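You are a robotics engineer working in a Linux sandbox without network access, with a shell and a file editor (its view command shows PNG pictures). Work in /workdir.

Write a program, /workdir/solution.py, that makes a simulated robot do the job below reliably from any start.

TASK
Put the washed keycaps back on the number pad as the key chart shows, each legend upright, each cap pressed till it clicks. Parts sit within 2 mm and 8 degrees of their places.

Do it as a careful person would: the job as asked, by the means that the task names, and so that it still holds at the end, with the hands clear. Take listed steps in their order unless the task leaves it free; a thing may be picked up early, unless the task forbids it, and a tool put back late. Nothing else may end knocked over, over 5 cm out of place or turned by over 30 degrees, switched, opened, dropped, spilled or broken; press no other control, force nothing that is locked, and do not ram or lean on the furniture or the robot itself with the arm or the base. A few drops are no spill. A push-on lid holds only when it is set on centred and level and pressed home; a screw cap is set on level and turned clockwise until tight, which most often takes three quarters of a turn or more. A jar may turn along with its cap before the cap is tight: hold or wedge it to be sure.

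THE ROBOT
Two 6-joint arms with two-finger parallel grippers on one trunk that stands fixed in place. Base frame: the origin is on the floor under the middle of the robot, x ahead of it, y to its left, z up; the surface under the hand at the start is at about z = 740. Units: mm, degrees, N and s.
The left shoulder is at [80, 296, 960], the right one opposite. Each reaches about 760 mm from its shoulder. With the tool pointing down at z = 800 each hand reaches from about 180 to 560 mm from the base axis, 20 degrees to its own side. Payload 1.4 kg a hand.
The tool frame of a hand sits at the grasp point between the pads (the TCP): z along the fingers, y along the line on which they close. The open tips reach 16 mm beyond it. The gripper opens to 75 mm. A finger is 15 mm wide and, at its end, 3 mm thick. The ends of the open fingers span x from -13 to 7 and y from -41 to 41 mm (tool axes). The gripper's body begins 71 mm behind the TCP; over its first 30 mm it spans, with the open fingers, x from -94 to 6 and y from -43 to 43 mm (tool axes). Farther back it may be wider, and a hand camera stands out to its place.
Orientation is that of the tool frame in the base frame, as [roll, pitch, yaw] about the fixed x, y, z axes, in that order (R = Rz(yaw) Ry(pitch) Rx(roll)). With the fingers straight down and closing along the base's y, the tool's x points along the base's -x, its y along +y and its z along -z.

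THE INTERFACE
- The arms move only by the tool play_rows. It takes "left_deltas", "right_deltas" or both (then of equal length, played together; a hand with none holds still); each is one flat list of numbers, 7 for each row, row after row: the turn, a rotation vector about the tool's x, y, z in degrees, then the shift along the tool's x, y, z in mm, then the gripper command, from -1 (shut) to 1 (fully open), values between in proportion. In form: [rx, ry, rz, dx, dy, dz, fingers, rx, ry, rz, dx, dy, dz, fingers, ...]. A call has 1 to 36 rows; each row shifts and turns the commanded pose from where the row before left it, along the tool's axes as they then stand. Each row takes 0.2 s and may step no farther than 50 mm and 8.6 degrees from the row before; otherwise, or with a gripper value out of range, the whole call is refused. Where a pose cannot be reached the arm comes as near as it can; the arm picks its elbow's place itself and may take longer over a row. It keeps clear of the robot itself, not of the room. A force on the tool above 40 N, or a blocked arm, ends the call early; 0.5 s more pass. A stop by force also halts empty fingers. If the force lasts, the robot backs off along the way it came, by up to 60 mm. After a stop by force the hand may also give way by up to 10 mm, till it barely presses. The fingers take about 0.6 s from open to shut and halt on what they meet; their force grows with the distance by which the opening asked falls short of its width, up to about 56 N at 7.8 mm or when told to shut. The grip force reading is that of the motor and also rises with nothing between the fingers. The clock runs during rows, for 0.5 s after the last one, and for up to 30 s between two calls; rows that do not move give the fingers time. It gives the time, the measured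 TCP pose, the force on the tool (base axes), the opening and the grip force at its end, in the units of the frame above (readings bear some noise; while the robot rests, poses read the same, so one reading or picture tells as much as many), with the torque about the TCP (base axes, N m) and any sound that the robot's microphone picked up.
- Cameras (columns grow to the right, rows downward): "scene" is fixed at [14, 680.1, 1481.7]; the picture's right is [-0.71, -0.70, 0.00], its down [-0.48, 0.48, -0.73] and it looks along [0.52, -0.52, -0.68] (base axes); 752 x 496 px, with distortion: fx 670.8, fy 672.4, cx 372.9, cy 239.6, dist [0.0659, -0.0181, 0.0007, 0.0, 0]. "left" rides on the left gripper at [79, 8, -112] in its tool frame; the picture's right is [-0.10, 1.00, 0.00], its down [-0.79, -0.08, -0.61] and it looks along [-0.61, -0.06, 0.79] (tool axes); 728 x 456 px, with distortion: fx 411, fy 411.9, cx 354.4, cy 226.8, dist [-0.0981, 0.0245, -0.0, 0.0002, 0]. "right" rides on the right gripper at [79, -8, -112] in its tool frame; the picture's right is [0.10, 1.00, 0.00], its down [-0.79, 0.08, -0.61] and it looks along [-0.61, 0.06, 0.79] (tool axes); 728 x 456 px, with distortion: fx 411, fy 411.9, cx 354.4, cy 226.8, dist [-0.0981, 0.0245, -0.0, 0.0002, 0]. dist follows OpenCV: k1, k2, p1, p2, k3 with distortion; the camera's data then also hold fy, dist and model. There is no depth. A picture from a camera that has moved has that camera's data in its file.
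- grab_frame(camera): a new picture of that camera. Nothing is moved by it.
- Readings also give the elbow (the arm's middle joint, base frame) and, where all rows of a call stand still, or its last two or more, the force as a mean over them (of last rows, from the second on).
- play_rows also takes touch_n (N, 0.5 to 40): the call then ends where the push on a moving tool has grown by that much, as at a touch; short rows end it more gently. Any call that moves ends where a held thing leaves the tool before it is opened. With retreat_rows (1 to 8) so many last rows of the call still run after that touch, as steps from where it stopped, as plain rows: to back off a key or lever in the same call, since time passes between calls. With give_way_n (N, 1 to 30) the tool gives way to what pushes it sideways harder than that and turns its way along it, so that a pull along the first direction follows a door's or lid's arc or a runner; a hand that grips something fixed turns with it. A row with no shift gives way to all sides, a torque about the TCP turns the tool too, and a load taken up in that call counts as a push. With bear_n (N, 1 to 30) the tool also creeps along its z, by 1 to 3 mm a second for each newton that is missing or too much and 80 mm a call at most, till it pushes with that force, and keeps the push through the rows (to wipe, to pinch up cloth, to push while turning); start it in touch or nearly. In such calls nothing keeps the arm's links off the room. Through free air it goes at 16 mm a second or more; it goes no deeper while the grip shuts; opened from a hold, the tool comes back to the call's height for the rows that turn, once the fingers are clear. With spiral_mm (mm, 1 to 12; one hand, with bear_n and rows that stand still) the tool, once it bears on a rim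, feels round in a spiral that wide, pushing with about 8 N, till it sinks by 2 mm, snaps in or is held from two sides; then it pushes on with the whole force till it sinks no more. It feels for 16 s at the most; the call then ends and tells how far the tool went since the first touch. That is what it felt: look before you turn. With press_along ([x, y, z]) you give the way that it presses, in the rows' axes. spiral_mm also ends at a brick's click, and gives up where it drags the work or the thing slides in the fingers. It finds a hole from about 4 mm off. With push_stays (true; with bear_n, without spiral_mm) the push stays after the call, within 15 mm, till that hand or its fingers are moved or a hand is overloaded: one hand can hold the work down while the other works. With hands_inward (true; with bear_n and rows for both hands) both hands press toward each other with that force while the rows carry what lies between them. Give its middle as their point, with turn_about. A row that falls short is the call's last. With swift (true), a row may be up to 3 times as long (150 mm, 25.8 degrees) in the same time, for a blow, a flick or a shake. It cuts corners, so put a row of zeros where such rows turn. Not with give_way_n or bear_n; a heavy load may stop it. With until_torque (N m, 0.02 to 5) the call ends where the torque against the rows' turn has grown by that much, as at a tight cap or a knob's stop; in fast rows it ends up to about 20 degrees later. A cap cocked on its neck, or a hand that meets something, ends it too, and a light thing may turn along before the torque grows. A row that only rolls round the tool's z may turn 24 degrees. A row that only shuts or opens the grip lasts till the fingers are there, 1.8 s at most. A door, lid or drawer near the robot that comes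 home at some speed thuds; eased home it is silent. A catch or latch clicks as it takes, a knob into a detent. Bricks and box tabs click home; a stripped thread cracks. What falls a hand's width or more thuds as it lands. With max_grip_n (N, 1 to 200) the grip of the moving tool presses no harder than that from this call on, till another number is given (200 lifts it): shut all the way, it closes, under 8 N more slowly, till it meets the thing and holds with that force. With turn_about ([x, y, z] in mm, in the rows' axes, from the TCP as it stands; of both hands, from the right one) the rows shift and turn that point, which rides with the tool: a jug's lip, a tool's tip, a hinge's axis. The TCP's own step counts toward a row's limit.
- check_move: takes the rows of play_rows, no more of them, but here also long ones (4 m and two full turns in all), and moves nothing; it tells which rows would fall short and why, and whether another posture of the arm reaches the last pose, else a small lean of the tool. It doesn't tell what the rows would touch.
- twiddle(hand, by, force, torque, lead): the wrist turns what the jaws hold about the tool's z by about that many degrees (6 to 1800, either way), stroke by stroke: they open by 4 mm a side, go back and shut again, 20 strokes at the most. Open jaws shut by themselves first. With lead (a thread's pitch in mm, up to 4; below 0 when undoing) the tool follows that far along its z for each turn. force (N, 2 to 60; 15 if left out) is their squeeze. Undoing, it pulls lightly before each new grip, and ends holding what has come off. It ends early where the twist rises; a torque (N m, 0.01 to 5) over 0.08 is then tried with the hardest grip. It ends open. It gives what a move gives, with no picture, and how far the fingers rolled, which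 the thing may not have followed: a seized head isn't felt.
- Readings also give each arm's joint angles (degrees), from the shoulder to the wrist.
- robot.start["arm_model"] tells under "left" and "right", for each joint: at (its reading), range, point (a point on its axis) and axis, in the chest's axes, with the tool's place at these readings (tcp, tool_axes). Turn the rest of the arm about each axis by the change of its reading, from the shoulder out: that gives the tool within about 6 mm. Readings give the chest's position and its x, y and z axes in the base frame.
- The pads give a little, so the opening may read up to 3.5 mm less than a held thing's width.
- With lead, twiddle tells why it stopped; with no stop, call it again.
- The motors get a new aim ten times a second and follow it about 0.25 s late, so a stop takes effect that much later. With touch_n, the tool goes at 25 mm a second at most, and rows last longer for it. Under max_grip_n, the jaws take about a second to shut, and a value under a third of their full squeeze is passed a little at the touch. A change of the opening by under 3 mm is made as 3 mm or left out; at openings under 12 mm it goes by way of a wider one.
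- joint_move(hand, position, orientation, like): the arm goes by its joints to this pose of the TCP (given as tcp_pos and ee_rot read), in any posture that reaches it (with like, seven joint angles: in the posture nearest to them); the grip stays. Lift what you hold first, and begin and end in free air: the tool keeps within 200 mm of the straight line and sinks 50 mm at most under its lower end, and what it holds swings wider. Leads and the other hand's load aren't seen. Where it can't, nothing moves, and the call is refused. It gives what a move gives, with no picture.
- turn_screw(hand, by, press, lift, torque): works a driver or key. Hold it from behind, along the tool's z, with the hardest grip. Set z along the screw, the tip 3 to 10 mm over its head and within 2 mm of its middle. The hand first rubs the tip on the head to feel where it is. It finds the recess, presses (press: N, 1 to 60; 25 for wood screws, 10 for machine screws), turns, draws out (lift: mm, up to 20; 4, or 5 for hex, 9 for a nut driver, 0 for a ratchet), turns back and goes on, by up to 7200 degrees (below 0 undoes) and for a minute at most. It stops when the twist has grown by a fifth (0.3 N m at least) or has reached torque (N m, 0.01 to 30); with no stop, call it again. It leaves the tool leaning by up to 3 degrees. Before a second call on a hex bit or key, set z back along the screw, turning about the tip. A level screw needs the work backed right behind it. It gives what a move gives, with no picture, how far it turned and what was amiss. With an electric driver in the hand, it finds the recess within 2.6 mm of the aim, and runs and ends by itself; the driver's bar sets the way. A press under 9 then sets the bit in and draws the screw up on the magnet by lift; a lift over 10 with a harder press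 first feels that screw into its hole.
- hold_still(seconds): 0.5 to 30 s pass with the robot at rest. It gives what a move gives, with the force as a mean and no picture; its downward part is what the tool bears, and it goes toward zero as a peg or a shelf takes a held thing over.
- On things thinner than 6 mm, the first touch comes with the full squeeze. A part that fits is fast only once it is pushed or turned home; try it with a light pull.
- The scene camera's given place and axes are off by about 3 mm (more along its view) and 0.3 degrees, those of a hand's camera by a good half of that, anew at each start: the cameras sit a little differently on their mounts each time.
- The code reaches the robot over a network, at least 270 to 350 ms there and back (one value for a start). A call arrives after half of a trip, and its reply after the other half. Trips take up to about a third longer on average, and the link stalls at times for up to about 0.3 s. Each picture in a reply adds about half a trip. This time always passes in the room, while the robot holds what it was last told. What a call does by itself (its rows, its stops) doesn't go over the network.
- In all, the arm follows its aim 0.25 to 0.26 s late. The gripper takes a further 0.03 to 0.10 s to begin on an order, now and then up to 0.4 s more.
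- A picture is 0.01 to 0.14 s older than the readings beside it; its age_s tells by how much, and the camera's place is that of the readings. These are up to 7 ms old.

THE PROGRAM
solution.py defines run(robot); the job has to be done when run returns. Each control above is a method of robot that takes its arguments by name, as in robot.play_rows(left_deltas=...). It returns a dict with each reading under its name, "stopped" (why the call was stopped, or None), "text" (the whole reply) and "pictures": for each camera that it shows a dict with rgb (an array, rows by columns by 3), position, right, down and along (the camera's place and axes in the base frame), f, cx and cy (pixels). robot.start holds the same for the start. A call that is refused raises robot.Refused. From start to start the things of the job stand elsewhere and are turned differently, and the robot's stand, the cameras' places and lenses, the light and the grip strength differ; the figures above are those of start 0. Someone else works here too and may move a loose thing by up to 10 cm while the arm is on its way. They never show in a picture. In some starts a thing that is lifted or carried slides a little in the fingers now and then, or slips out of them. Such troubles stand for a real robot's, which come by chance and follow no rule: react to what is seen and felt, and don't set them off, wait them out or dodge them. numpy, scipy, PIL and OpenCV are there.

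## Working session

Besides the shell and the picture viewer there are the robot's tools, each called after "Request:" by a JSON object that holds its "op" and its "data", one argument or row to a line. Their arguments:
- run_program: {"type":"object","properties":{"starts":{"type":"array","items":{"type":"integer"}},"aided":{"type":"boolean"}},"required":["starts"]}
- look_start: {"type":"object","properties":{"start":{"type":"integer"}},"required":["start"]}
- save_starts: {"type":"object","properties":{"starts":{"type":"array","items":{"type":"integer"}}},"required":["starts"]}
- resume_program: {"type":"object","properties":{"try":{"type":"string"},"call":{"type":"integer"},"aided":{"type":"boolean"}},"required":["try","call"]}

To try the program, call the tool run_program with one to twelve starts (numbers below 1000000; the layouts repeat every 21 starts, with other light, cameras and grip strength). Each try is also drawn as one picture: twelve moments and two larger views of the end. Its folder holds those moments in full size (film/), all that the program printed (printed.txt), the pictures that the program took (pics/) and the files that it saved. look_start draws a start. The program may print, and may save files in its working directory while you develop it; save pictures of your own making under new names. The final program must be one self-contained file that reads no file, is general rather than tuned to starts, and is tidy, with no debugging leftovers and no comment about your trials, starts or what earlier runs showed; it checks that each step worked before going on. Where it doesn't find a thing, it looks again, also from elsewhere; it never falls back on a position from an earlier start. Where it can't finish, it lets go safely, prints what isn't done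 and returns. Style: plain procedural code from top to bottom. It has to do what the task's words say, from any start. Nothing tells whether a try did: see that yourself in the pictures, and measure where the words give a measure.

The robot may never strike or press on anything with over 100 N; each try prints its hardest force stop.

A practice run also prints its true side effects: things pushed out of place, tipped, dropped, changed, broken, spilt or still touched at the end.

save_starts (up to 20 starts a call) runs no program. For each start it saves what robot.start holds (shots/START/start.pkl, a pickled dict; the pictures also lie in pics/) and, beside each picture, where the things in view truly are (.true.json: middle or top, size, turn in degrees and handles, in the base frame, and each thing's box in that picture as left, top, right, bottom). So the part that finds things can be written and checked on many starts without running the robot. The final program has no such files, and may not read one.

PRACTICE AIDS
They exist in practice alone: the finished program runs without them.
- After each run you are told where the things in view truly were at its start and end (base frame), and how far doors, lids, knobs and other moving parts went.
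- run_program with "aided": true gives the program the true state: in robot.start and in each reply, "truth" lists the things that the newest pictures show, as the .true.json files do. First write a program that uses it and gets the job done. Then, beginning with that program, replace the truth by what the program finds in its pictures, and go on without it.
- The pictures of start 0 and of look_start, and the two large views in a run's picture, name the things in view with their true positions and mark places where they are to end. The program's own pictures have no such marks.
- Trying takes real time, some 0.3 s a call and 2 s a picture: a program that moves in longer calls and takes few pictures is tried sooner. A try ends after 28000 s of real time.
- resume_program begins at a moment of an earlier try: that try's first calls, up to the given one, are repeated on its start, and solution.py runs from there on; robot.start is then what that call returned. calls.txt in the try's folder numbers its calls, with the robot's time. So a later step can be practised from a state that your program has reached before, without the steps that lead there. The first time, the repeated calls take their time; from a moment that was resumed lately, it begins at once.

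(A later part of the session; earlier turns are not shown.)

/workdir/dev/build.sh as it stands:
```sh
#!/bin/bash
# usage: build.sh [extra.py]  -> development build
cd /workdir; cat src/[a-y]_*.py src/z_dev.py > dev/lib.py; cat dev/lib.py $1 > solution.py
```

```bash
cd /workdir && cat src/g_plan.py && cat runs/054_start35/printed.txt | cut -c1-220 | head -80
```

```text
# ---------------------------------------------------------------- planning

JOINT_LOW = np.array([-100, -60, 28, -82, 25, -112])
JOINT_HIGH = np.array([100, 112, 165, 82, 155, 112])
TRUNK_X = 205
GRIP_HEIGHT, LOW_GRIP, FINGER_WIDTH = 9.0, 6.0, 11.7
WALL = 1000


def cells(points):
    return np.clip(((points[..., :2] - MAP[0, 0, :2]) / CELL).round().astype(int), 0, np.array(MAP.shape[:2]) - 1)


def height_map(solids):
    heights = np.zeros(MAP.shape[:2], np.float32)
    for solid in sorted(solids, key=lambda solid: solid[:, 2].max()):
        outline = cv2.convexHull(cells(solid)[:, ::-1].astype(np.int32))
        cv2.fillConvexPoly(heights, outline, solid[:, 2].max() - TABLE_Z)
    return heights


def obstacles(margin, without=None):
    """A map of how high things stand on the table. Wide areas at the back where no mat was seen count as walls."""
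    pad = pad_pose()
    unseen = ~S.bare & (MAP[..., 0] > 600) & (norm(MAP - pad[:3, 3], axis=2) > 80)
    walls = cv2.morphologyEx(unseen.astype(np.uint8), cv2.MORPH_OPEN, np.ones((25, 25), np.uint8))
    solids = [model_of(cap, cap.T)[0][0] for cap in S.caps if cap is not without]
    solids += [apply(pad, block((5, 0), (63, 47), (63, 47), 0, PLATE_Z)),
               apply(pad, block((0, 0), (48, 38), (48, 38), 0, SEAT_Z + CAP_HEIGHT))]
    disc = lambda radius: cv2.getStructuringElement(cv2.MORPH_ELLIPSE, (2 * round(radius / CELL) + 1,) * 2)
    return cv2.dilate(height_map(solids), disc(margin)), cv2.dilate(walls, disc(12))


def along_edges(solids):
    solids = np.asarray(solids)
    parts = np.linspace(0, 1, 6)[:, None, None, None]
    return (solids[:, EDGES[:, 0]] * parts + solids[:, EDGES[:, 1]] * (1 - parts)).reshape(-1, 3)


@cache
def hand_points(hand, opening):
    """Points on the fingers, the gripper's body, the wrist and the camera, in the tool frame."""
    return along_edges([*gripper_model(opening)[0][:4], block((-44, 0), (50, 48), (50, 48), -101, -62),
                        block((-44, 0), 36, 36, -190, -101), apply(pose(MOUNT[hand]), block((0, 0), 23, 23, -25, 2))])


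def clearance(points, room):
    """How far the lowest of these points stays above what is under it. The wall at the back leans away."""
    heights, walls = room
    above = points[:, 2] - TABLE_Z
    if walls[tuple(cells(points - np.outer(above, (0.25, 0, 0))).T)].any():
        return -WALL
    return (above - heights[tuple(cells(points).T)]).min()


def strain(hand, T):
    """How awkward the arm's posture is with the tool at T; infinite where it cannot get there."""
    q = inverse(hand, T)
    if (q > JOINT_LOW - 15).all() and (q < JOINT_HIGH + 15).all():
        q = joints_for(hand, T)
    if (q < JOINT_LOW).any() or (q > JOINT_HIGH).any() or (forward(hand, q)[0] @ S.mount[hand])[0, 3] < TRUNK_X:
        return np.inf
    return np.square([q[5] / 90, (q[4] - 90) / 45, max(55 - q[2], 0) / 12, max(abs(q[3]) - 60, 0) / 20]).sum()


def wide_opening(cap, turned):
    return round(np.ptp(model_of(cap, flat(0, 0, -turned))[0][..., 1]) + 17)


def heel(tilt):
    """How far the fingers' other corners lie below their tips when the tool leans inwards."""
    return FINGER_WIDTH * np.sin(np.radians(max(-tilt, 0)))


def new_grasp(hand, turned, tilt, cost=0, ahead=0, direct=False, release=None):
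    """A direct grasp holds the cap high, to seat it; others hold it low, to move it or roll it by a change of tilt."""
    low = ahead - 6 * (1 - tilt / 45), LOW_GRIP + heel(tilt)
    grip = flat(0, 0, turned, 0) @ grip_pose(tilt, *((0, GRIP_HEIGHT) if direct else low))
    return SimpleNamespace(hand=hand, turned=turned, tilt=tilt, cost=cost, grip=grip, direct=direct, release=release)


def seating_grasps(key, turns=(0,)):
    """The grasps with which a cap can be set on this key's stem, easiest first."""
    found = []
    for hand, tilt in product(HANDS, (20, 24, 28, 32, 36)):
        cost = strain(hand, pad_pose() @ seat(key) @ grip_pose(tilt, 0, GRIP_HEIGHT)) + abs(tilt - 28) / 10
        found += [new_grasp(hand, turned, tilt, cost, direct=True) for turned in turns if cost < np.inf]
    return sorted(found, key=lambda grasp: grasp.cost)


def rolling_grasps(cap, hand):
    """Groups of grasps by which a tipped cap can be rolled a quarter turn towards standing upright."""
    forwards, backwards = ((45, -28), (41, -30), (36, -35)), ((-28, 45), (-24, 46), (-18, 48))
    ways = [(0, forwards), (180, backwards)]
    if cap.roll == ON_TOP:
        ways = product(range(0, 360, symmetry(cap.kind, cap.roll)), (forwards, backwards))
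    return [[new_grasp(hand, turned, tilt, i / 2, release=release) for i, (tilt, release) in enumerate(tilts)]
            for turned, tilts in ways]


def moving_grasps(skews, aheads, hand):
    """Groups of grasps by which a cap can be moved; one that stands askew is turned as the fingers close."""
    return [[new_grasp(hand, turned + skew, tilt, 3 + abs(tilt - 22) / 15 + abs(skew) / 10 + abs(ahead) / 4, ahead)
             for tilt, skew, ahead in product((-20, -8, 4, 12, 20, 28, 35, 41, 45, 48), skews, aheads)]
            for turned in (0, 90, 180, 270)]


def easiest(cap, T, room, grasps):
    """The easiest of these grasps by which the cap, standing at T, can be taken. Those tried before count less."""
    best = None
    for grasp in grasps:
        tried = S.tries[cap.key, grasp.hand, grasp.turned, grasp.tilt]
        cost = grasp.cost + strain(grasp.hand, T @ grasp.grip) + 1.5 * tried
        if cost < (np.inf if best is None else best.cost):
            sight = np.linspace(TIP, MOUNT[grasp.hand][3:], 20)
            points = np.r_[hand_points(grasp.hand, wide_opening(cap, grasp.turned)), sight]
            if clearance(apply(T @ grasp.grip, points), room) > 4:
                best = SimpleNamespace(**dict(vars(grasp), cost=cost))
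    return best


def rolled(cap, grip, tilt):
    """The tool's pose over the place on which it sets the cap down, if it changes to this tilt."""
    if tilt is None:
        return grip
    T = grip_pose(tilt, 0, 0)
    corners = model_of(cap, T @ inv(grip))[0][0]
    return shift(*-corners[:, :2].mean(0), max(-corners[:, 2].min(), heel(tilt) + 2)) @ T


def set_down_place(cap, hand, grip, room, release):
    """The cost and the pose of a free place for a cap held with this grip, from which it can best be taken next."""
    seating = seating_grasps(cap.key, upright_turns(cap)) if cap.key else []
    grip, then = rolled(cap, grip, release), seating[0] if seating else new_grasp(hand, 0, 45)
    free = cv2.distanceTransform((room[0] == 0).astype(np.uint8), cv2.DIST_L2, 3) * CELL * S.bare
    options = []
    for spot in np.array(list(product(range(270, 500, 30), range(-120, 440, 30))), float):
        wide = free[tuple(cells(spot))] - extra_size(cap.kind).max()
        cost = (norm(spot - cap.T[:2, 3]) + norm(spot - pad_pose()[:2, 3])) / 200 + max(35 - wide, 0) / 8
        for T in (flat(*spot, yaw) for yaw in range(0, 360, 20) if wide > 20):
            q = inverse(hand, T @ grip)
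            if (q > JOINT_LOW + 5).all() and (q < JOINT_HIGH - 5).all():
                after = inverse(then.hand, T @ then.grip)
                beyond = np.maximum(JOINT_LOW + 10 - after, after - JOINT_HIGH + 10).max()
                options.append((cost + (q[5] / 90) ** 2 + (after[5] / 90) ** 2 + (10 if beyond > 0 else 0)
                                + (max(60 - min(q[2], after[2]), 0) / 12) ** 2, T))
    best = np.inf, None
    for cost, T in sorted(options, key=lambda option: option[0])[:200]:
        if cost > best[0]:
            break
        if strain(hand, T @ grip) < np.inf and clearance(apply(T @ grip, hand_points(hand, 54)), room) > 1:
            best = min(best, (cost + (0 if easiest(cap, T, room, [then]) else 10), T), key=lambda option: option[0])
    return best


def best_grasp(cap):
    """The grasp that takes the cap straight to its stem or, failing that, to a better place or way up on the mat."""
    room = obstacles(4, cap)
    best = easiest(cap, cap.T, room, seating_grasps(cap.key, upright_turns(cap)) if cap.key else [])
    if best is not None and best.cost < 6:
        return best
    stages = [partial(rolling_grasps, cap)] if cap.roll else []
    stages += [partial(moving_grasps, [0], [0]), partial(moving_grasps, (0, 14, -14, 28, -28), (0, 4, -3))]
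    for stage in stages:
        for grasp in (easiest(cap, cap.T, room, group) for hand in HANDS for group in stage(hand)):
            if grasp is not None:
                grasp.cost += set_down_place(cap, grasp.hand, squared(grasp.grip), room, grasp.release)[0]
                best = grasp if grasp.cost < (np.inf if best is None else best.cost) else best
        if best is not None:
            return best
    return None


def heading_to(hand, place):
    x, y = place[:2] - arm_base(hand)[:2]
    return np.degrees(np.arctan2(y, x))


def best_rake(cap):
    """For a cap too far out to be gripped: a hand, and a pose of its shut fingers on the cap's far edge."""
    room, options = obstacles(4, cap), []
    tilts = (30, 40, 50, 55, 60, 63)
    for hand, skew, side, tilt, beyond in product(HANDS, (0, 20, -20), (90, -90), tilts, (20, 16, 12, 8, 4)):
        along = flat(*cap.T[:2, 3], heading_to(hand, cap.T[:3, 3]) + skew)
        R = turn((0, 180 - tilt, 0)) @ turn((0, 0, side))
        T, way = along @ frame(R, (beyond, 0, 11) - R @ (0, 0, TIP[2])), -45 * along[:3, 0]
        cost = strain(hand, T) + tilt / 30 + abs(skew) / 20 + (20 - beyond) * 0.7
        if cost < np.inf and cap.T[0, 3] > 400:
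            lane = np.r_[apply(T, hand_points(hand, 0)), apply(along, [(0, y, 4) for y in (-9, 0, 9)])]
            sight = np.linspace(apply(along, (0, 0, 4)), apply(T, MOUNT[hand][3:]) + (0, 0, 40), 20)
            if clearance(np.vstack([sight] + [lane + way * part for part in np.linspace(0, 1, 5)]), room) > 2:
                options.append(SimpleNamespace(cost=cost, hand=hand, T=T, way=way))
    return min(options, key=lambda option: option.cost, default=None)


def best_pinch(kind, T):
    """A grasp of a cap that lies anyhow with its middle at T: on two opposite faces, as low as things around allow."""
    (points, areas), room, options = cap_surface(kind, 7), obstacles(4), []
    around = [placed(pad_pose(), pad_model(S.seated))] + [model_of(cap, cap.T) for cap in S.caps if gap(cap.T, T) > 12]
    case = apply(pad_pose(), list(product(range(-57, 70, 3), range(-47, 48, 2), [PLATE_Z])))
    standing, sizes = np.r_[along_edges(joined(around)[0]), case], norm(areas, axis=1)
    finger = [(FINGER_SECTIONS[i][side], 0, FINGER_SECTIONS[i][3]) for i, side in ((2, 0), (0, 0), (0, 1), (1, 1))]
    for yaw, tilt, ahead in product(range(0, 360, 10), (5, 18, 30), (-10, -5, 0, 4)):
        along, grip = flat(*T[:2, 3], yaw), grip_pose(tilt, ahead, 0)
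        cap, others = apply(inv(along) @ T, points), apply(inv(along), standing)
        underside = partial(np.interp, xp=apply(grip, finger)[:, 0], fp=apply(grip, finger)[:, 2])
        opening = round(np.ptp(cap[:, 1])) + 12
        x, _, z = others[abs(others[:, 1]) < opening / 2 + 5].T
        height = (z - np.minimum(underside(x - 1.5), underside(x + 1.5))).max(initial=3) + 1
        facing = (areas @ T[:3, :3].T @ along[:3, 1] / sizes) ** 9
        covered = sizes * np.clip((cap[:, 2] - height - underside(cap[:, 0])) / 2, 0, 1)
        hold = min(covered @ np.maximum(side * facing, 0) for side in (1, -1))
        tool = along @ shift(0, 0, height) @ grip
        for hand in HANDS if covered.sum() > 10 else ():
            cost = strain(hand, tool) - 3 * np.log(hold + 1) + opening / 15 + 2 * S.tries["pinch", yaw % 180 // 30]
            body = hand_points(hand, opening)
            if cost < np.inf and clearance(apply(tool, body[body[:, 2] < -30]), room) > 2:
                options.append(SimpleNamespace(cost=cost, hand=hand, yaw=yaw, T=tool, opening=opening,
                                               grip=shift(0, 0, max(height - cap[:, 2].min(), 3)) @ grip))
                options[-1].note = "tilt %d ahead %d height %.1f hold %.0f cost %.1f" % (tilt, ahead, height, hold, cost)  #DEV
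    return min(options, key=lambda option: option.cost, default=None)


def close_view(place, hands, swing):
    """A hand and a pose from which its camera sees a place on the table closely and steeply."""
    options = []
    for hand, tilt in product(hands, (8, -8, 20, 32)):
        T = flat(*place[:2], heading_to(hand, place) + swing) @ grip_pose(tilt, -25 - 2.5 * (tilt - 8), 70)
        if clearance(apply(T, hand_points(hand, 75)), obstacles(4)) > 0:
            options.append((strain(hand, T) / 3 + abs(tilt - 8) / 6 + (hand in S.parked), hand, T))
    return min([(np.inf, None, None)] + options, key=lambda option: option[0])[1:]


def way_to(hand, T):
    """Joint angles that lead to a pose over all obstacles, drawing the hand in where the wall is near."""
    ends, (heights, walls) = [S.joints[hand], joints_for(hand, T)], obstacles(14)
    room = np.maximum(heights, CAP_HEIGHT), walls
    points = hand_points(hand, round(S.opening[hand] or S.reading[hand + "_width"]))
    if S.held is not None:
        points = np.r_[points, along_edges(model_of(S.held, inv(S.held.grip))[0])]
    for radius in (np.inf, 540, 470, 400):
        stops = list(ends)
        for q in ends:
            tool = pose_at(hand, q)
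            out = (tool[:3, 3] - arm_base(hand)) * (1, 1, 0)
            if norm(out) > radius:
                stops.insert(-1, joints_for(hand, shift(*out * (radius / norm(out) - 1)) @ tool))
        path = stops[:1]
        for start, end in zip(stops, stops[1:]):
            path += eased(start, end, int((abs(end - start) / (4, 4, 5, 5, 6, 7)).max()) + 2)
        gaps = np.array([clearance(apply(pose_at(hand, q), points), room) for q in path])
        if gaps[1:-1].min() > -WALL:
            break
    lifts = maximum_filter1d(np.where(gaps > -WALL, np.maximum(12 - gaps, 0), 0), 5)
    path = [q + (0, lift / forward(hand, q)[1][5, 1], 0, 0, 0, 0) for q, lift in zip(path, lifts)]
    return path + ends[1:]


def go(hand, T):
    renew_aim(hand)
    S.trim, path = np.zeros(6), way_to(hand, T)
    play(hand, path)
    print("      went", S.read[hand][:3, 3] - forward(hand, path[-1])[0][:3, 3], S.joints[hand] - path[-1])  #DEV


def travel(hand, T, opening=None):
    """Bring a hand to a pose, with the other one out of the way."""
    for other in set(HANDS) - {hand} - S.parked:
        park(other)
    if opening is not None:
        S.opening[hand] = opening
    go(hand, T)


def over_table(hand, heading, radius, tilt, height):
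    return flat(*arm_base(hand)[:2], heading) @ shift(radius, 0, 0) @ grip_pose(tilt, 0, height)


def park(hand):
    go(hand, over_table(hand, 35 if hand == "left" else -35, 280, 0, 200))
    S.parked.add(hand)


END 8
```

```bash
cd /workdir && grep -v "^      went\|^    " runs/054_start35/printed.txt | cut -c1-200 | head -60; ls runs/054_start35; cat dev/r3.py; cat src/z_dev.py
```

```text
END 8
calls.txt
ck284.pkl
ck287.pkl
ck336.pkl
ck358.pkl
ck387.pkl
film
film.png
log.pkl
out.txt
pics
printed.txt
solution.py
STOP_AFTER = 8
def run(robot):
    restore_at(robot, "052_start35", 284)
    try:
        work()
    finally:
        dump()
    builtins.print("END", len(S.seated))
DEBUG = True
import pickle, time, copy
np.set_printoptions(precision=2, suppress=True, linewidth=200)
LOG = []
WALL_TIME = {}
T0 = time.time()
class Counted:
    def __init__(self, robot, n=0, start=None):
        self.r, self.n, self.Refused, self.truth = robot, n, robot.Refused, robot.start.get("truth")
        self.start = dict(start or {}, **robot.start)
        if start: self.start.update({k: start[k] for k in ("arm_model", "chest position", "pictures")})
    def __getattr__(self, name):
        def call(**k):
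            self.n += 1
            if self.n > MAX_CALLS: raise RuntimeError('too many calls')
            t0 = time.time(); r = getattr(self.r, name)(**k); WALL_TIME[name] = WALL_TIME.get(name, 0) + np.array([1, time.time() - t0])
            if r.get("truth"): self.truth = r["truth"]
            return r
        return call
def true_of(word):
    return [(t["name"][:-7], t.get("centre"), t.get("yaw"), {k: v for k, v in t.items() if k not in ("name", "centre", "yaw", "size", "box")}) for t in S.robot.truth or [] if word in t["name"]]
def trace(hand, n):
    r = S.reading
    extra = [l for l in r["text"].split("\n") if not l.startswith(("left", "right", "chest", "time_s"))]
    print("   #%d t %.0f %s %2d rows p" % (S.robot.n, r["time_s"], hand[0], n), r[hand + "_tcp_pos"], "aim-q", S.aim_joints[hand] - S.joints[hand], "F", r[hand + "_force"], "w", r[hand + "_width"], r[hand + "_finger_force"], extra or "", flush=True)
def keep(hand, picture, reply, tag=""):
    picture["n"] = len(LOG)
    LOG.append(dict(h=hand, pic=dict(reply["pictures"][hand], marks=picture.setdefault("marks", [])), call=S.robot.n, truth=reply.get("truth"), tag=tag, r={k: v for k, v in S.reading.items() if k not in ("pictures", "truth")}, state=S.state.copy(), mount=S.mount[hand].copy(), aim=dict(S.aim_joints), seated=set(S.seated), read=S.read[hand], q=S.joints[hand]))
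def plain_start():
    return {k: v for k, v in S.robot.start.items() if k not in ("truth",)}
def dump():
    pickle.dump((plain_start(), LOG), open("log.pkl", "wb"))
def checkpoint():
    d = {k: v for k, v in vars(S).items() if k != "robot"}
    d["reading"] = {k: v for k, v in S.reading.items() if k not in ("pictures", "truth")}
    d.pop("views", None)
    pickle.dump((plain_start() if not getattr(S, "saved", 0) else None, d), open("ck%d.pkl" % S.robot.n, "wb")); S.saved = S.robot.n if not getattr(S, "saved", 0) else S.saved
    print("checkpoint", S.robot.n, "wall %.0f cpu %.0f" % (time.time() - T0, time.process_time()), WALL_TIME, flush=True)
def restore(robot, folder, n):
    start, d = pickle.load(open("/workdir/runs/%s/ck%d.pkl" % (folder, n), "rb"))
    start = start or pickle.load(open("/workdir/runs/%s/ck%d.pkl" % (folder, d["saved"]), "rb"))[0]
    S.clicked = False; vars(S).update(d)
    S.robot = Counted(robot, n, start); S.views = survey_views(); S.saved = 0
import builtins
OUT = None
def print(*a, **k):
    global OUT
    if not hasattr(getattr(S, "robot", None), "n"):
        return builtins.print(*a, **k)
    OUT = OUT or open("out.txt", "w")
    k.pop("flush", None)
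    builtins.print(*a, **k, file=OUT, flush=True)
np.set_printoptions(legacy="1.25")
STOP_AFTER = 99
SKIP_CLICK = False
MAX_CALLS = 1100
NAMES = dict(zip("0123456789", "zero one two three four five six seven eight nine".split()), **{"Num": "num", "/": "slash", "*": "star", "-": "minus", "+": "plus", "Enter": "enter", ".": "point"})
def true_of_key(key):
    return [(t["centre"], t["yaw"], t["tilt"], t["foot_top_z"]) for t in S.robot.truth or [] if "keycap" in t["name"] and (NAMES.get(key, "?") in t["name"] or key == "." and "dot" in t["name"])]
def restore_at(robot, folder, n):
    import glob, re
    k = max(x for x in (int(re.findall(r"ck(\d+)", f)[0]) for f in glob.glob("/workdir/runs/%s/ck*.pkl" % folder)) if x <= n)
    restore(robot, folder, k); S.robot.n = n
    if k < n:
        take_reading(robot.start); S.fresh = {h: 0 for h in HANDS}
        S.aim, S.aim_joints = dict(S.read), dict(S.joints)
        S.opening = {h: 0 if S.reading[h + "_finger_force"] > 3 else S.reading[h + "_width"] for h in HANDS}
        S.parked = {h for h in S.parked if S.read[h][2, 3] > 900}
MISHAPS = []
def mishap(hand):
    """dev test of the recovery code: open the fingers over the pad"""
    if MISHAPS and MISHAPS[0][0] <= len(S.seated) and S.held is not None:
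        _, dx, dy, dz = MISHAPS.pop(0)
        print("  MISHAP", dx, dy, dz)
        go(hand, shift(dx, dy, dz) @ tool_pose(hand))
        send(hand, [S.reading[hand + "_width"] + 12]); send(hand, [0], max_grip_n=25)
```

```bash
cd /workdir && grep -v "^      went\|^   #" runs/054_start35/out.txt | cut -c1-200 | head -70; grep -n "CAP 7" -A22 runs/052_start35/out.txt | cut -c1-200 | head -60
```

```text
checkpoint 284 wall 634 cpu 1 {}
CAP 8 time 647 [([543.0, 159.0, 770.0], -91.0, 0, [764.0, 776.0])]
  hover 8 left 0 24 cost 0.5 [420. 210.] yaw -20 0 None
      pad 0.74 273 shown 0.8 [-0.01 -0.01 -0.1   0.34 -0.49 -0.03]
   LOSE 8 0 [420. 210. 740.]
checkpoint 287 wall 643 cpu 2 {'joint_move': array([1.  , 1.17]), 'play_rows': array([1. , 5.1]), 'grab_frame': array([1.  , 2.02])}
EXPLORE left [451.99 187.63 869.39] worth 457 caps 10
      pad 0.84 615 shown 1.0 [ 0.01  0.56 -0.36 -2.01 -0.69  0.18]
EXPLORE left [306.09 146.29 867.83] worth 324 caps 10
EXPLORE left [432.54 134.18 869.39] worth 120 caps 11
      pad 0.80 458 shown 0.6 [-0.22  0.51 -0.17 -1.06 -0.01  0.88]
EXPLORE left [325.09 182.02 867.83] worth 97 caps 11
EXPLORE left [463.82 243.26 869.39] worth 43 caps 11
      pad 0.83 470 shown 0.5 [-0.17  0.28 -0.17 -0.77 -0.33 -0.36]
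EXPLORE left [553.86 369.39 871.25] worth 33 caps 11
EXPLORE left [347.34 340.37 867.83] worth 30 caps 11
EXPLORE left [542.94 232.14 871.1 ] worth 24 caps 11
      pad 0.78 588 shown 0.9 [-0.12 -0.07  0.07  1.55 -0.09 -1.3 ]
EXPLORE left [558.71 300.   871.25] worth 19 caps 11
EXPLORE right [ 463.82 -356.74  869.39] worth 20 caps 11
EXPLORE right [ 558.71 -300.    871.25] worth 21 caps 11
EXPLORE right [ 553.86 -230.61  871.25] worth 16 caps 11
EXPLORE right [ 325.09 -182.02  867.83] worth 18 caps 11
EXPLORE right [433.61  13.41 871.1 ] worth 16 caps 11
      pad 0.78 330 shown 1.0 [ 0.22  0.36  0.11  0.62 -0.23  2.15]
EXPLORE right [ 539.39 -162.56  871.25] worth 12 caps 11
EXPLORE right [ 338.93 -379.95  867.83] worth 13 caps 11
EXPLORE right [515.6  -97.2  871.25] worth 9 caps 12
CAP 6 time 736 [([517.0, 444.0, 746.0], 75.0, 0, [740.0, 752.0])]
  hover 6 left 0 20 cost 5.8 [518.45 443.2 ] yaw 75 0 None
      reach [  0.06   0.09   0.06  -1.99   0.61 -27.52]
      miss [-0.07 -0.14  0.06 -0.05 -0.1  -0.12]
      reach [ 0.21 -0.05  0.01  0.22 -0.09 -0.64]
  at cap [ 0.8  -0.53  0.43] twist 0.1 lift 0.1
  GRIP h 6.4 felt 6.5 22.9
      moved? [ 0.98 -0.35] 0.85920346 None tip [-2.54  0.    6.43] felt 6.5
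      REFIT 0.84 42 turn [ 0.71 -0.19 -0.  ] tip [-3.42 -0.    6.21] excess 0.9 [-0.17 -0.25] 0.85369563
  set down 6 left [480. 240.] yaw -60 None
      pad 0.71 182 shown 0.4 [ 0.15 -0.1   0.02 -0.05  0.14 -0.4 ]
      held (0.8759328, array([-0.28, -0.23])) w 15.3
checkpoint 336 wall 776 cpu 10 {'joint_move': array([3.  , 3.38]), 'play_rows': array([28.  , 97.13]), 'grab_frame': array([21.  , 32.97])}
EXPLORE left [558.71 300.   871.25] worth 13 caps 12
      pad 0.61 226 shown 0.4 [ 0.49 -0.67  0.6   1.42  1.84 -1.26]
EXPLORE left [553.86 369.39 871.25] worth 12 caps 12
CAP 6 time 774 [([478.0, 241.0, 746.0], -60.0, 0, [740.0, 752.0])]
  hover 6 left 90 28 cost 0.5 [480. 240.] yaw -60 0 None
      pad 0.77 850 shown 0.9 [ 0.07  0.02 -0.17 -0.31 -1.34 -0.37]
      reach [  0.01  -0.01  -0.46   0.76   0.26 -51.76]
      miss [-0.09 -0.03 -0.12  0.33 -0.06 -0.1 ]
      reach [ 0.29  0.4  -0.04 -0.1   0.36 -0.57]
      pad 0.69 720 shown 0.9 [ 0.02 -0.03  0.03  0.01  0.52 -0.58]
  at cap [0.81 0.11 0.4 ] twist -0.8 lift 0.4
  GRIP h 9.4 felt 9.8 21.2
      moved? [-0.05  0.15] 0.8796096 None tip [0.   0.81 9.4 ] felt 9.8
      REFIT 1.00 60 turn [-0.46 -0.18  0.01] tip [0.   0.36 9.67] excess 0.3 [-0.03  0.05] 0.87460977
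      pad 0.85 871 shown 0.9 [-0.09 -0.03  0.07  0.57  0.25  0.18]
      held (0.87042356, array([-0.03,  0.07])) w 14.0
      reach [ 0.13  0.29 -0.   -5.92  1.7  -2.3 ]
      miss [ 0.05 -0.14  0.05 -0.1  -0.17  0.04]
      reach [ 0.   -0.04  0.03  0.3  -1.67 -0.51]
      reach [ 0.03 -0.01 -0.04 -0.23 -0.93 -0.44]
      pad 0.85 872 shown 0.9 [-0.01  0.06  0.04 -0.6  -0.06 -0.17]
      held (0.8704576, array([-0.05,  0.05])) w 14.0
  off seat [ 0.11 -0.09  0.04  0.16 -0.58 17.05] F [-2.4, 1.1, -0.1] [([525.0, 140.0, 787.0], -90.0, 0, [781.0, 794.0])]
      pad 0.84 995 shown 0.8 [-0.08  0.03  0.03 -0.41 -0.9  -0.69]
      held (0.87751526, array([-0.03,  0.03])) w 13.7
  off seat [ 0.47  0.7  -0.04 -0.18 -0.21 -1.91] F [-5.4, 1.7, 5.9] [([524.0, 140.0, 768.0], -90.0, 1, [762.0, 775.0])]
  pushed 14 True
      pad 0.83 881 shown 1.0 [ 0.    0.18 -0.08  0.27 -0.86  0.29]
  SEATED 6 True clicked True (0.8680161, array([-0.1 ,  0.17])) [([524.0, 140.0, 770.0], -90.0, 0, [764.0, 776.0])]
563:CAP 7 time 646 [([620.0, 140.0, 746.0], 172.0, 0, [740.0, 752.0])]
564-  hover 7 left 242 28 cost 11.0 [618.07 140.69] yaw 80 0 None
565-   #286 t 652 l 13 rows p [620.4, 142.2, 794.0] aim-q [ 0.15  0.21 -0.26  0.04 -0.19 -0.03] F [2.0, 0.1, 0.3] w 42.1 0.0 
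566-      went [0.21 2.04 0.71] [-0.15 -0.21  0.26 -0.04  0.19  0.03]
567-      reach [  0.03   0.06   0.26  -2.81   1.51 -30.25]
568-   #288 t 655 l  8 rows p [624.5, 136.8, 765.0] aim-q [-0.04  0.65 -0.44  0.4  -0.05 -0.16] F [-0.1, 0.3, 0.6] w 42.1 0.1 
569-      miss [ 0.04 -0.65  0.44 -0.4   0.05  0.16]
570-      reach [-0.34 -0.26 -0.    1.21  0.29 -4.01]
571-   #289 t 658 l  9 rows p [624.4, 137.4, 761.3] aim-q [-0.03  0.38 -0.13  0.51 -0.11  0.2 ] F [-3.1, 0.7, -0.3] w 42.1 0.0 
572-      miss [ 0.03 -0.06  0.07 -0.39  0.11 -0.2 ]
573-      reach [-0.25 -0.2   0.13  0.9   0.55 -0.59]
574-      pad 0.60 336 shown 0.4 [-0.17 -0.81  0.31  0.27 -0.18 -1.19]
575-  at cap [1.22 1.57 1.72] twist 0.1 lift -0.9
576-   #291 t 661 l  1 rows p [624.6, 137.4, 761.3] aim-q [-0.01  0.48 -0.36  0.73 -0.07  0.2 ] F [-1.4, 0.6, 0.1] w 0.0 21.5 
577-   #292 t 663 l  1 rows p [624.5, 137.3, 761.3] aim-q [-0.02  0.52 -0.44  0.77 -0.07  0.19] F [-2.2, -0.3, -0.1] w 41.0 0.1 
578-      reach [-0.33 -0.05  0.21  0.86  0.89 -1.56]
579-   #293 t 665 l  9 rows p [623.0, 136.7, 759.1] aim-q [-0.03  0.41 -0.33  0.6  -0.09 -0.3 ] F [-1.9, -1.1, 0.6] w 41.0 0.1 
580-      miss [ 0.03 -0.05  0.25 -0.36  0.09  0.3 ]
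581-      reach [-0.49  0.01 -0.08  0.3   0.06  0.45]
582-      pad 0.60 363 shown 0.4 [-0.31 -0.18 -0.2  -0.05 -0.3  -0.03]
583-   LOSE 7 0 [620.23 137.04 740.  ]
584-   #295 t 669 l  8 rows p [620.5, 137.5, 776.5] aim-q [ 0.01 -0.34 -0.21 -0.07 -0.01 -0.04] F [5.3, -1.2, -1.1] w 41.0 0.0 
585-checkpoint 295 wall 795 cpu 44 {'joint_move': array([7.  , 8.93]), 'play_rows': array([190.  , 572.29]), 'grab_frame': array([ 98.  , 165.06])}
```

```bash
cd /workdir && ls runs/052_start35/ck* | tr '\n' ' '; sed -i 's/"052_start35", 284/"052_start35", 285/; s/STOP_AFTER = 8/STOP_AFTER = 8/' dev/r3.py; bash dev/build.sh dev/r3.py; sed -n 283,288p runs/052_start35/calls.txt | cut -c1-150
```

```text
runs/052_start35/ck10.pkl runs/052_start35/ck104.pkl runs/052_start35/ck118.pkl runs/052_start35/ck138.pkl runs/052_start35/ck152.pkl runs/052_start35/ck174.pkl runs/052_start35/ck193.pkl runs/052_start35/ck218.pkl runs/052_start35/ck238.pkl runs/052_start35/ck262.pkl runs/052_start35/ck285.pkl runs/052_start35/ck295.pkl runs/052_start35/ck319.pkl runs/052_start35/ck333.pkl runs/052_start35/ck353.pkl runs/052_start35/ck374.pkl runs/052_start35/ck389.pkl runs/052_start35/ck409.pkl runs/052_start35/ck422.pkl runs/052_start35/ck447.pkl runs/052_start35/ck469.pkl runs/052_start35/ck482.pkl runs/052_start35/ck504.pkl runs/052_start35/ck518.pkl runs/052_start35/ck538.pkl runs/052_start35/ck553.pkl runs/052_start35/ck576.pkl runs/052_start35/ck594.pkl runs/052_start35/ck617.pkl runs/052_start35/ck619.pkl runs/052_start35/ck622.pkl runs/052_start35/ck624.pkl runs/052_start35/ck627.pkl runs/052_start35/ck629.pkl runs/052_start35/ck631.pkl runs/052_start35/ck639.pkl runs/052_start35/ck641.pkl runs/052_start35/ck643.pkl runs/052_start35/ck645.pkl runs/052_start35/ck648.pkl runs/052_start35/ck650.pkl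 runs/052_start35/ck652.pkl runs/052_start35/ck654.pkl runs/052_start35/ck657.pkl runs/052_start35/ck660.pkl runs/052_start35/ck662.pkl runs/052_start35/ck664.pkl runs/052_start35/ck666.pkl runs/052_start35/ck668.pkl runs/052_start35/ck671.pkl runs/052_start35/ck673.pkl runs/052_start35/ck675.pkl runs/052_start35/ck677.pkl runs/052_start35/ck679.pkl runs/052_start35/ck681.pkl runs/052_start35/ck683.pkl runs/052_start35/ck685.pkl runs/052_start35/ck687.pkl runs/052_start35/ck689.pkl runs/052_start35/ck692.pkl runs/052_start35/ck694.pkl runs/052_start35/ck696.pkl runs/052_start35/ck698.pkl runs/052_start35/ck700.pkl runs/052_start35/ck702.pkl runs/052_start35/ck710.pkl runs/052_start35/ck712.pkl runs/052_start35/ck714.pkl runs/052_start35/ck716.pkl runs/052_start35/ck718.pkl runs/052_start35/ck72.pkl runs/052_start35/ck720.pkl runs/052_start35/ck722.pkl runs/052_start35/ck724.pkl runs/052_start35/ck727.pkl runs/052_start35/ck729.pkl runs/052_start35/ck731.pkl runs/052_start35/ck733.pkl runs/052_start35/ck735.pkl runs/052_start35/ck737.pkl runs/052_start35/ck740.pkl runs/052_start35/ck742.pkl runs/052_start35/ck744.pkl runs/052_start35/ck746.pkl runs/052_start35/ck748.pkl runs/052_start35/ck750.pkl runs/052_start35/ck752.pkl runs/052_start35/ck754.pkl runs/052_start35/ck756.pkl runs/052_start35/ck758.pkl runs/052_start35/ck761.pkl runs/052_start35/ck763.pkl runs/052_start35/ck765.pkl runs/052_start35/ck767.pkl runs/052_start35/ck769.pkl runs/052_start35/ck771.pkl runs/052_start35/ck85.pkl 283 643.3 s play_rows
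284 646.2 s play_rows
285 646.6 s grab_frame
286 651.5 s play_rows
287 651.9 s grab_frame
288 654.8 s play_rows
```

Request:
{"op": "resume_program", "data": {
  "try": "052_start35",
  "call": 285,
  "aided": true
}}

```text
start 35: the program ran to its end; ended at 722 s after 35 calls; force stops 0; side effects: none; picture: runs/055_start35/film.png
truly, at the start (base frame, mm): num lock keycap middle [507.0, 236.0, 746.0], turned 80.0 degrees; slash keycap middle [650.0, 358.0, 746.0], turned 82.0 degrees; star keycap middle [381.0, 191.0, 746.0], turned 101.0 degrees; minus keycap middle [481.0, -131.0, 746.0], turned -155.0 degrees; digit seven keycap middle [620.0, 140.0, 746.0], turned 172.0 degrees; digit eight keycap middle [334.0, 277.0, 746.0], turned -40.0 degrees; digit nine keycap middle [457.0, 239.0, 746.0], turned -103.0 degrees; plus keycap middle [568.0, 4.0, 746.0], turned 65.0 degrees; digit four keycap middle [327.0, 121.0, 746.0], turned 64.0 degrees; digit five keycap middle [428.0, 149.0, 746.0], turned -66.0 degrees; digit six keycap middle [517.0, 444.0, 746.0], turned 75.0 degrees; digit one keycap middle [722.0, 426.0, 746.0], turned -17.0 degrees; digit two keycap middle [632.0, 90.0, 746.0], turned 139.0 degrees; digit three keycap middle [363.0, 236.0, 746.0], turned -17.0 degrees; enter keycap middle [517.0, 318.0, 746.0], turned 65.0 degrees; digit zero keycap middle [466.0, 54.0, 746.0], turned 132.0 degrees
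truly, at the end (base frame, mm): num lock keycap middle [563.0, 178.0, 770.0], turned -93.0 degrees; slash keycap middle [562.0, 159.0, 770.0], turned -90.0 degrees; star keycap middle [562.0, 140.0, 770.0], turned -90.0 degrees; minus keycap middle [562.0, 121.0, 770.0], turned -90.0 degrees; digit seven keycap middle [544.0, 178.0, 770.0], turned -89.0 degrees; digit eight keycap middle [543.0, 159.0, 770.0], turned -91.0 degrees; digit nine keycap middle [543.0, 140.0, 770.0], turned -88.0 degrees; plus keycap middle [534.0, 121.0, 770.0], turned -91.0 degrees; digit four keycap middle [327.0, 121.0, 746.0], turned 64.0 degrees; digit five keycap middle [394.0, 81.0, 746.0], turned -40.0 degrees; digit six keycap middle [517.0, 444.0, 746.0], turned 75.0 degrees; digit one keycap middle [722.0, 426.0, 746.0], turned -17.0 degrees; digit two keycap middle [632.0, 90.0, 746.0], turned 139.0 degrees; digit three keycap middle [363.0, 236.0, 746.0], turned -17.0 degrees; enter keycap middle [517.0, 318.0, 746.0], turned 65.0 degrees; digit zero keycap middle [466.0, 54.0, 746.0], turned 132.0 degrees
truly, parts that move: digit one switch stem slides from 0 (shut) to 3 (open) mm: -0 at the start, -0 to -0 on the way, -0 at the end; digit seven switch stem slides from 0 (shut) to 3 (open) mm: -0 at the start, -0 to -0 on the way, -0 at the end
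END 8
```

```bash
cd /workdir && grep -v "^      went\|^   #\|reach\|miss" runs/055_start35/out.txt | cut -c1-200 | head -50
```

```text
checkpoint 285 wall 1 cpu 1 {}
CAP 7 time 646 [([620.0, 140.0, 746.0], 172.0, 0, [740.0, 752.0])]
  hover 7 left 242 28 cost 11.0 [618.07 140.69] yaw 80 0 None
      pad 0.59 359 shown 0.5 [-0.45 -0.89  0.22  0.39  0.16 -0.64]
  at cap [-0.79 -0.24  0.28] twist 1.0 lift -0.1
  GRIP h 6.3 felt 3.3 7.9
      moved? [99. 99.] 0.18521997 None tip [ 0.   -0.72  6.28] felt 3.3
      REFIT 0.42 25 turn [-1.13  1.15  0.01] tip [ 0.   -6.94  4.99] excess -5.1 [-1.5   0.37] 0.829973
  set down 7 left [480. 240.] yaw 120 None
      pad 0.74 773 shown 0.9 [ 0.13 -0.06  0.01  0.33  0.34 -0.8 ]
      moved? [99. 99.] 0.17683694 None tip [ 0.   -0.72  6.28] felt 3.4
      REFIT 0.64 39 turn [-3.78  0.95  0.04] tip [-0.   -7.52  4.76] excess -4.6 [-1.47 -0.72] 0.8402452
checkpoint 298 wall 37 cpu 3 {'play_rows': array([ 9.  , 28.31]), 'grab_frame': array([4.  , 6.05])}
CAP 7 time 677 [([477.0, 235.0, 746.0], -143.0, 0, [740.0, 752.0])]
  hover 7 left 180 28 cost 0.6 [480. 240.] yaw 120 0 None
      pad 0.73 289 shown 0.6 [ 0.07 -0.2  -0.08  0.73  0.34 -0.7 ]
      pad 0.70 220 shown 0.7 [-0.34 -0.03  0.1   0.25  0.19 -0.28]
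  at cap [ 0.27  0.61 -0.06] twist -1.4 lift 0.4
  GRIP h 8.9 felt 8.9 23.2
      moved? [-0.88 -0.2 ] 0.89712447 None tip [-0.27  0.    8.94] felt 8.9
      REFIT 0.96 55 turn [-0.15 -0.39  0.  ] tip [ 0.28 -0.    8.72] excess 0.6 [ 0.   -0.22] 0.9036177
      pad 0.85 780 shown 0.8 [ 0.12  0.03  0.05  0.37 -0.47 -0.53]
      held (0.9320684, array([-0.12,  0.23])) w 14.6
      pad 0.83 805 shown 0.8 [-0.03  0.04 -0.03 -0.01  0.52 -0.23]
      held (0.9251603, array([-0.17,  0.23])) w 14.6
  off seat [-0.57 -0.04  0.01  0.09 -0.24 15.86] F [0.2, 0.4, 0.2] [([544.0, 178.0, 786.0], -90.0, 1, [780.0, 792.0])]
      pad 0.79 917 shown 0.9 [ 0.    0.   -0.06 -0.32  0.13 -0.82]
      held (0.9331541, array([-0.08,  0.22])) w 14.0
  off seat [-0.32  0.68  0.1  -0.01 -0.04 -2.05] F [-0.1, -0.7, 4.6] [([544.0, 178.0, 768.0], -89.0, 1, [762.0, 775.0])]
  pushed 14 True
      pad 0.84 911 shown 1.0 [-0.02  0.15 -0.15 -0.   -1.04  0.4 ]
  SEATED 7 True clicked True (0.9435671, array([-0.1 ,  0.25])) [([544.0, 178.0, 770.0], -89.0, 0, [764.0, 776.0])]
checkpoint 320 wall 97 cpu 6 {'play_rows': array([23.  , 72.35]), 'grab_frame': array([11.  , 17.71]), 'joint_move': array([1.  , 0.93])}
```

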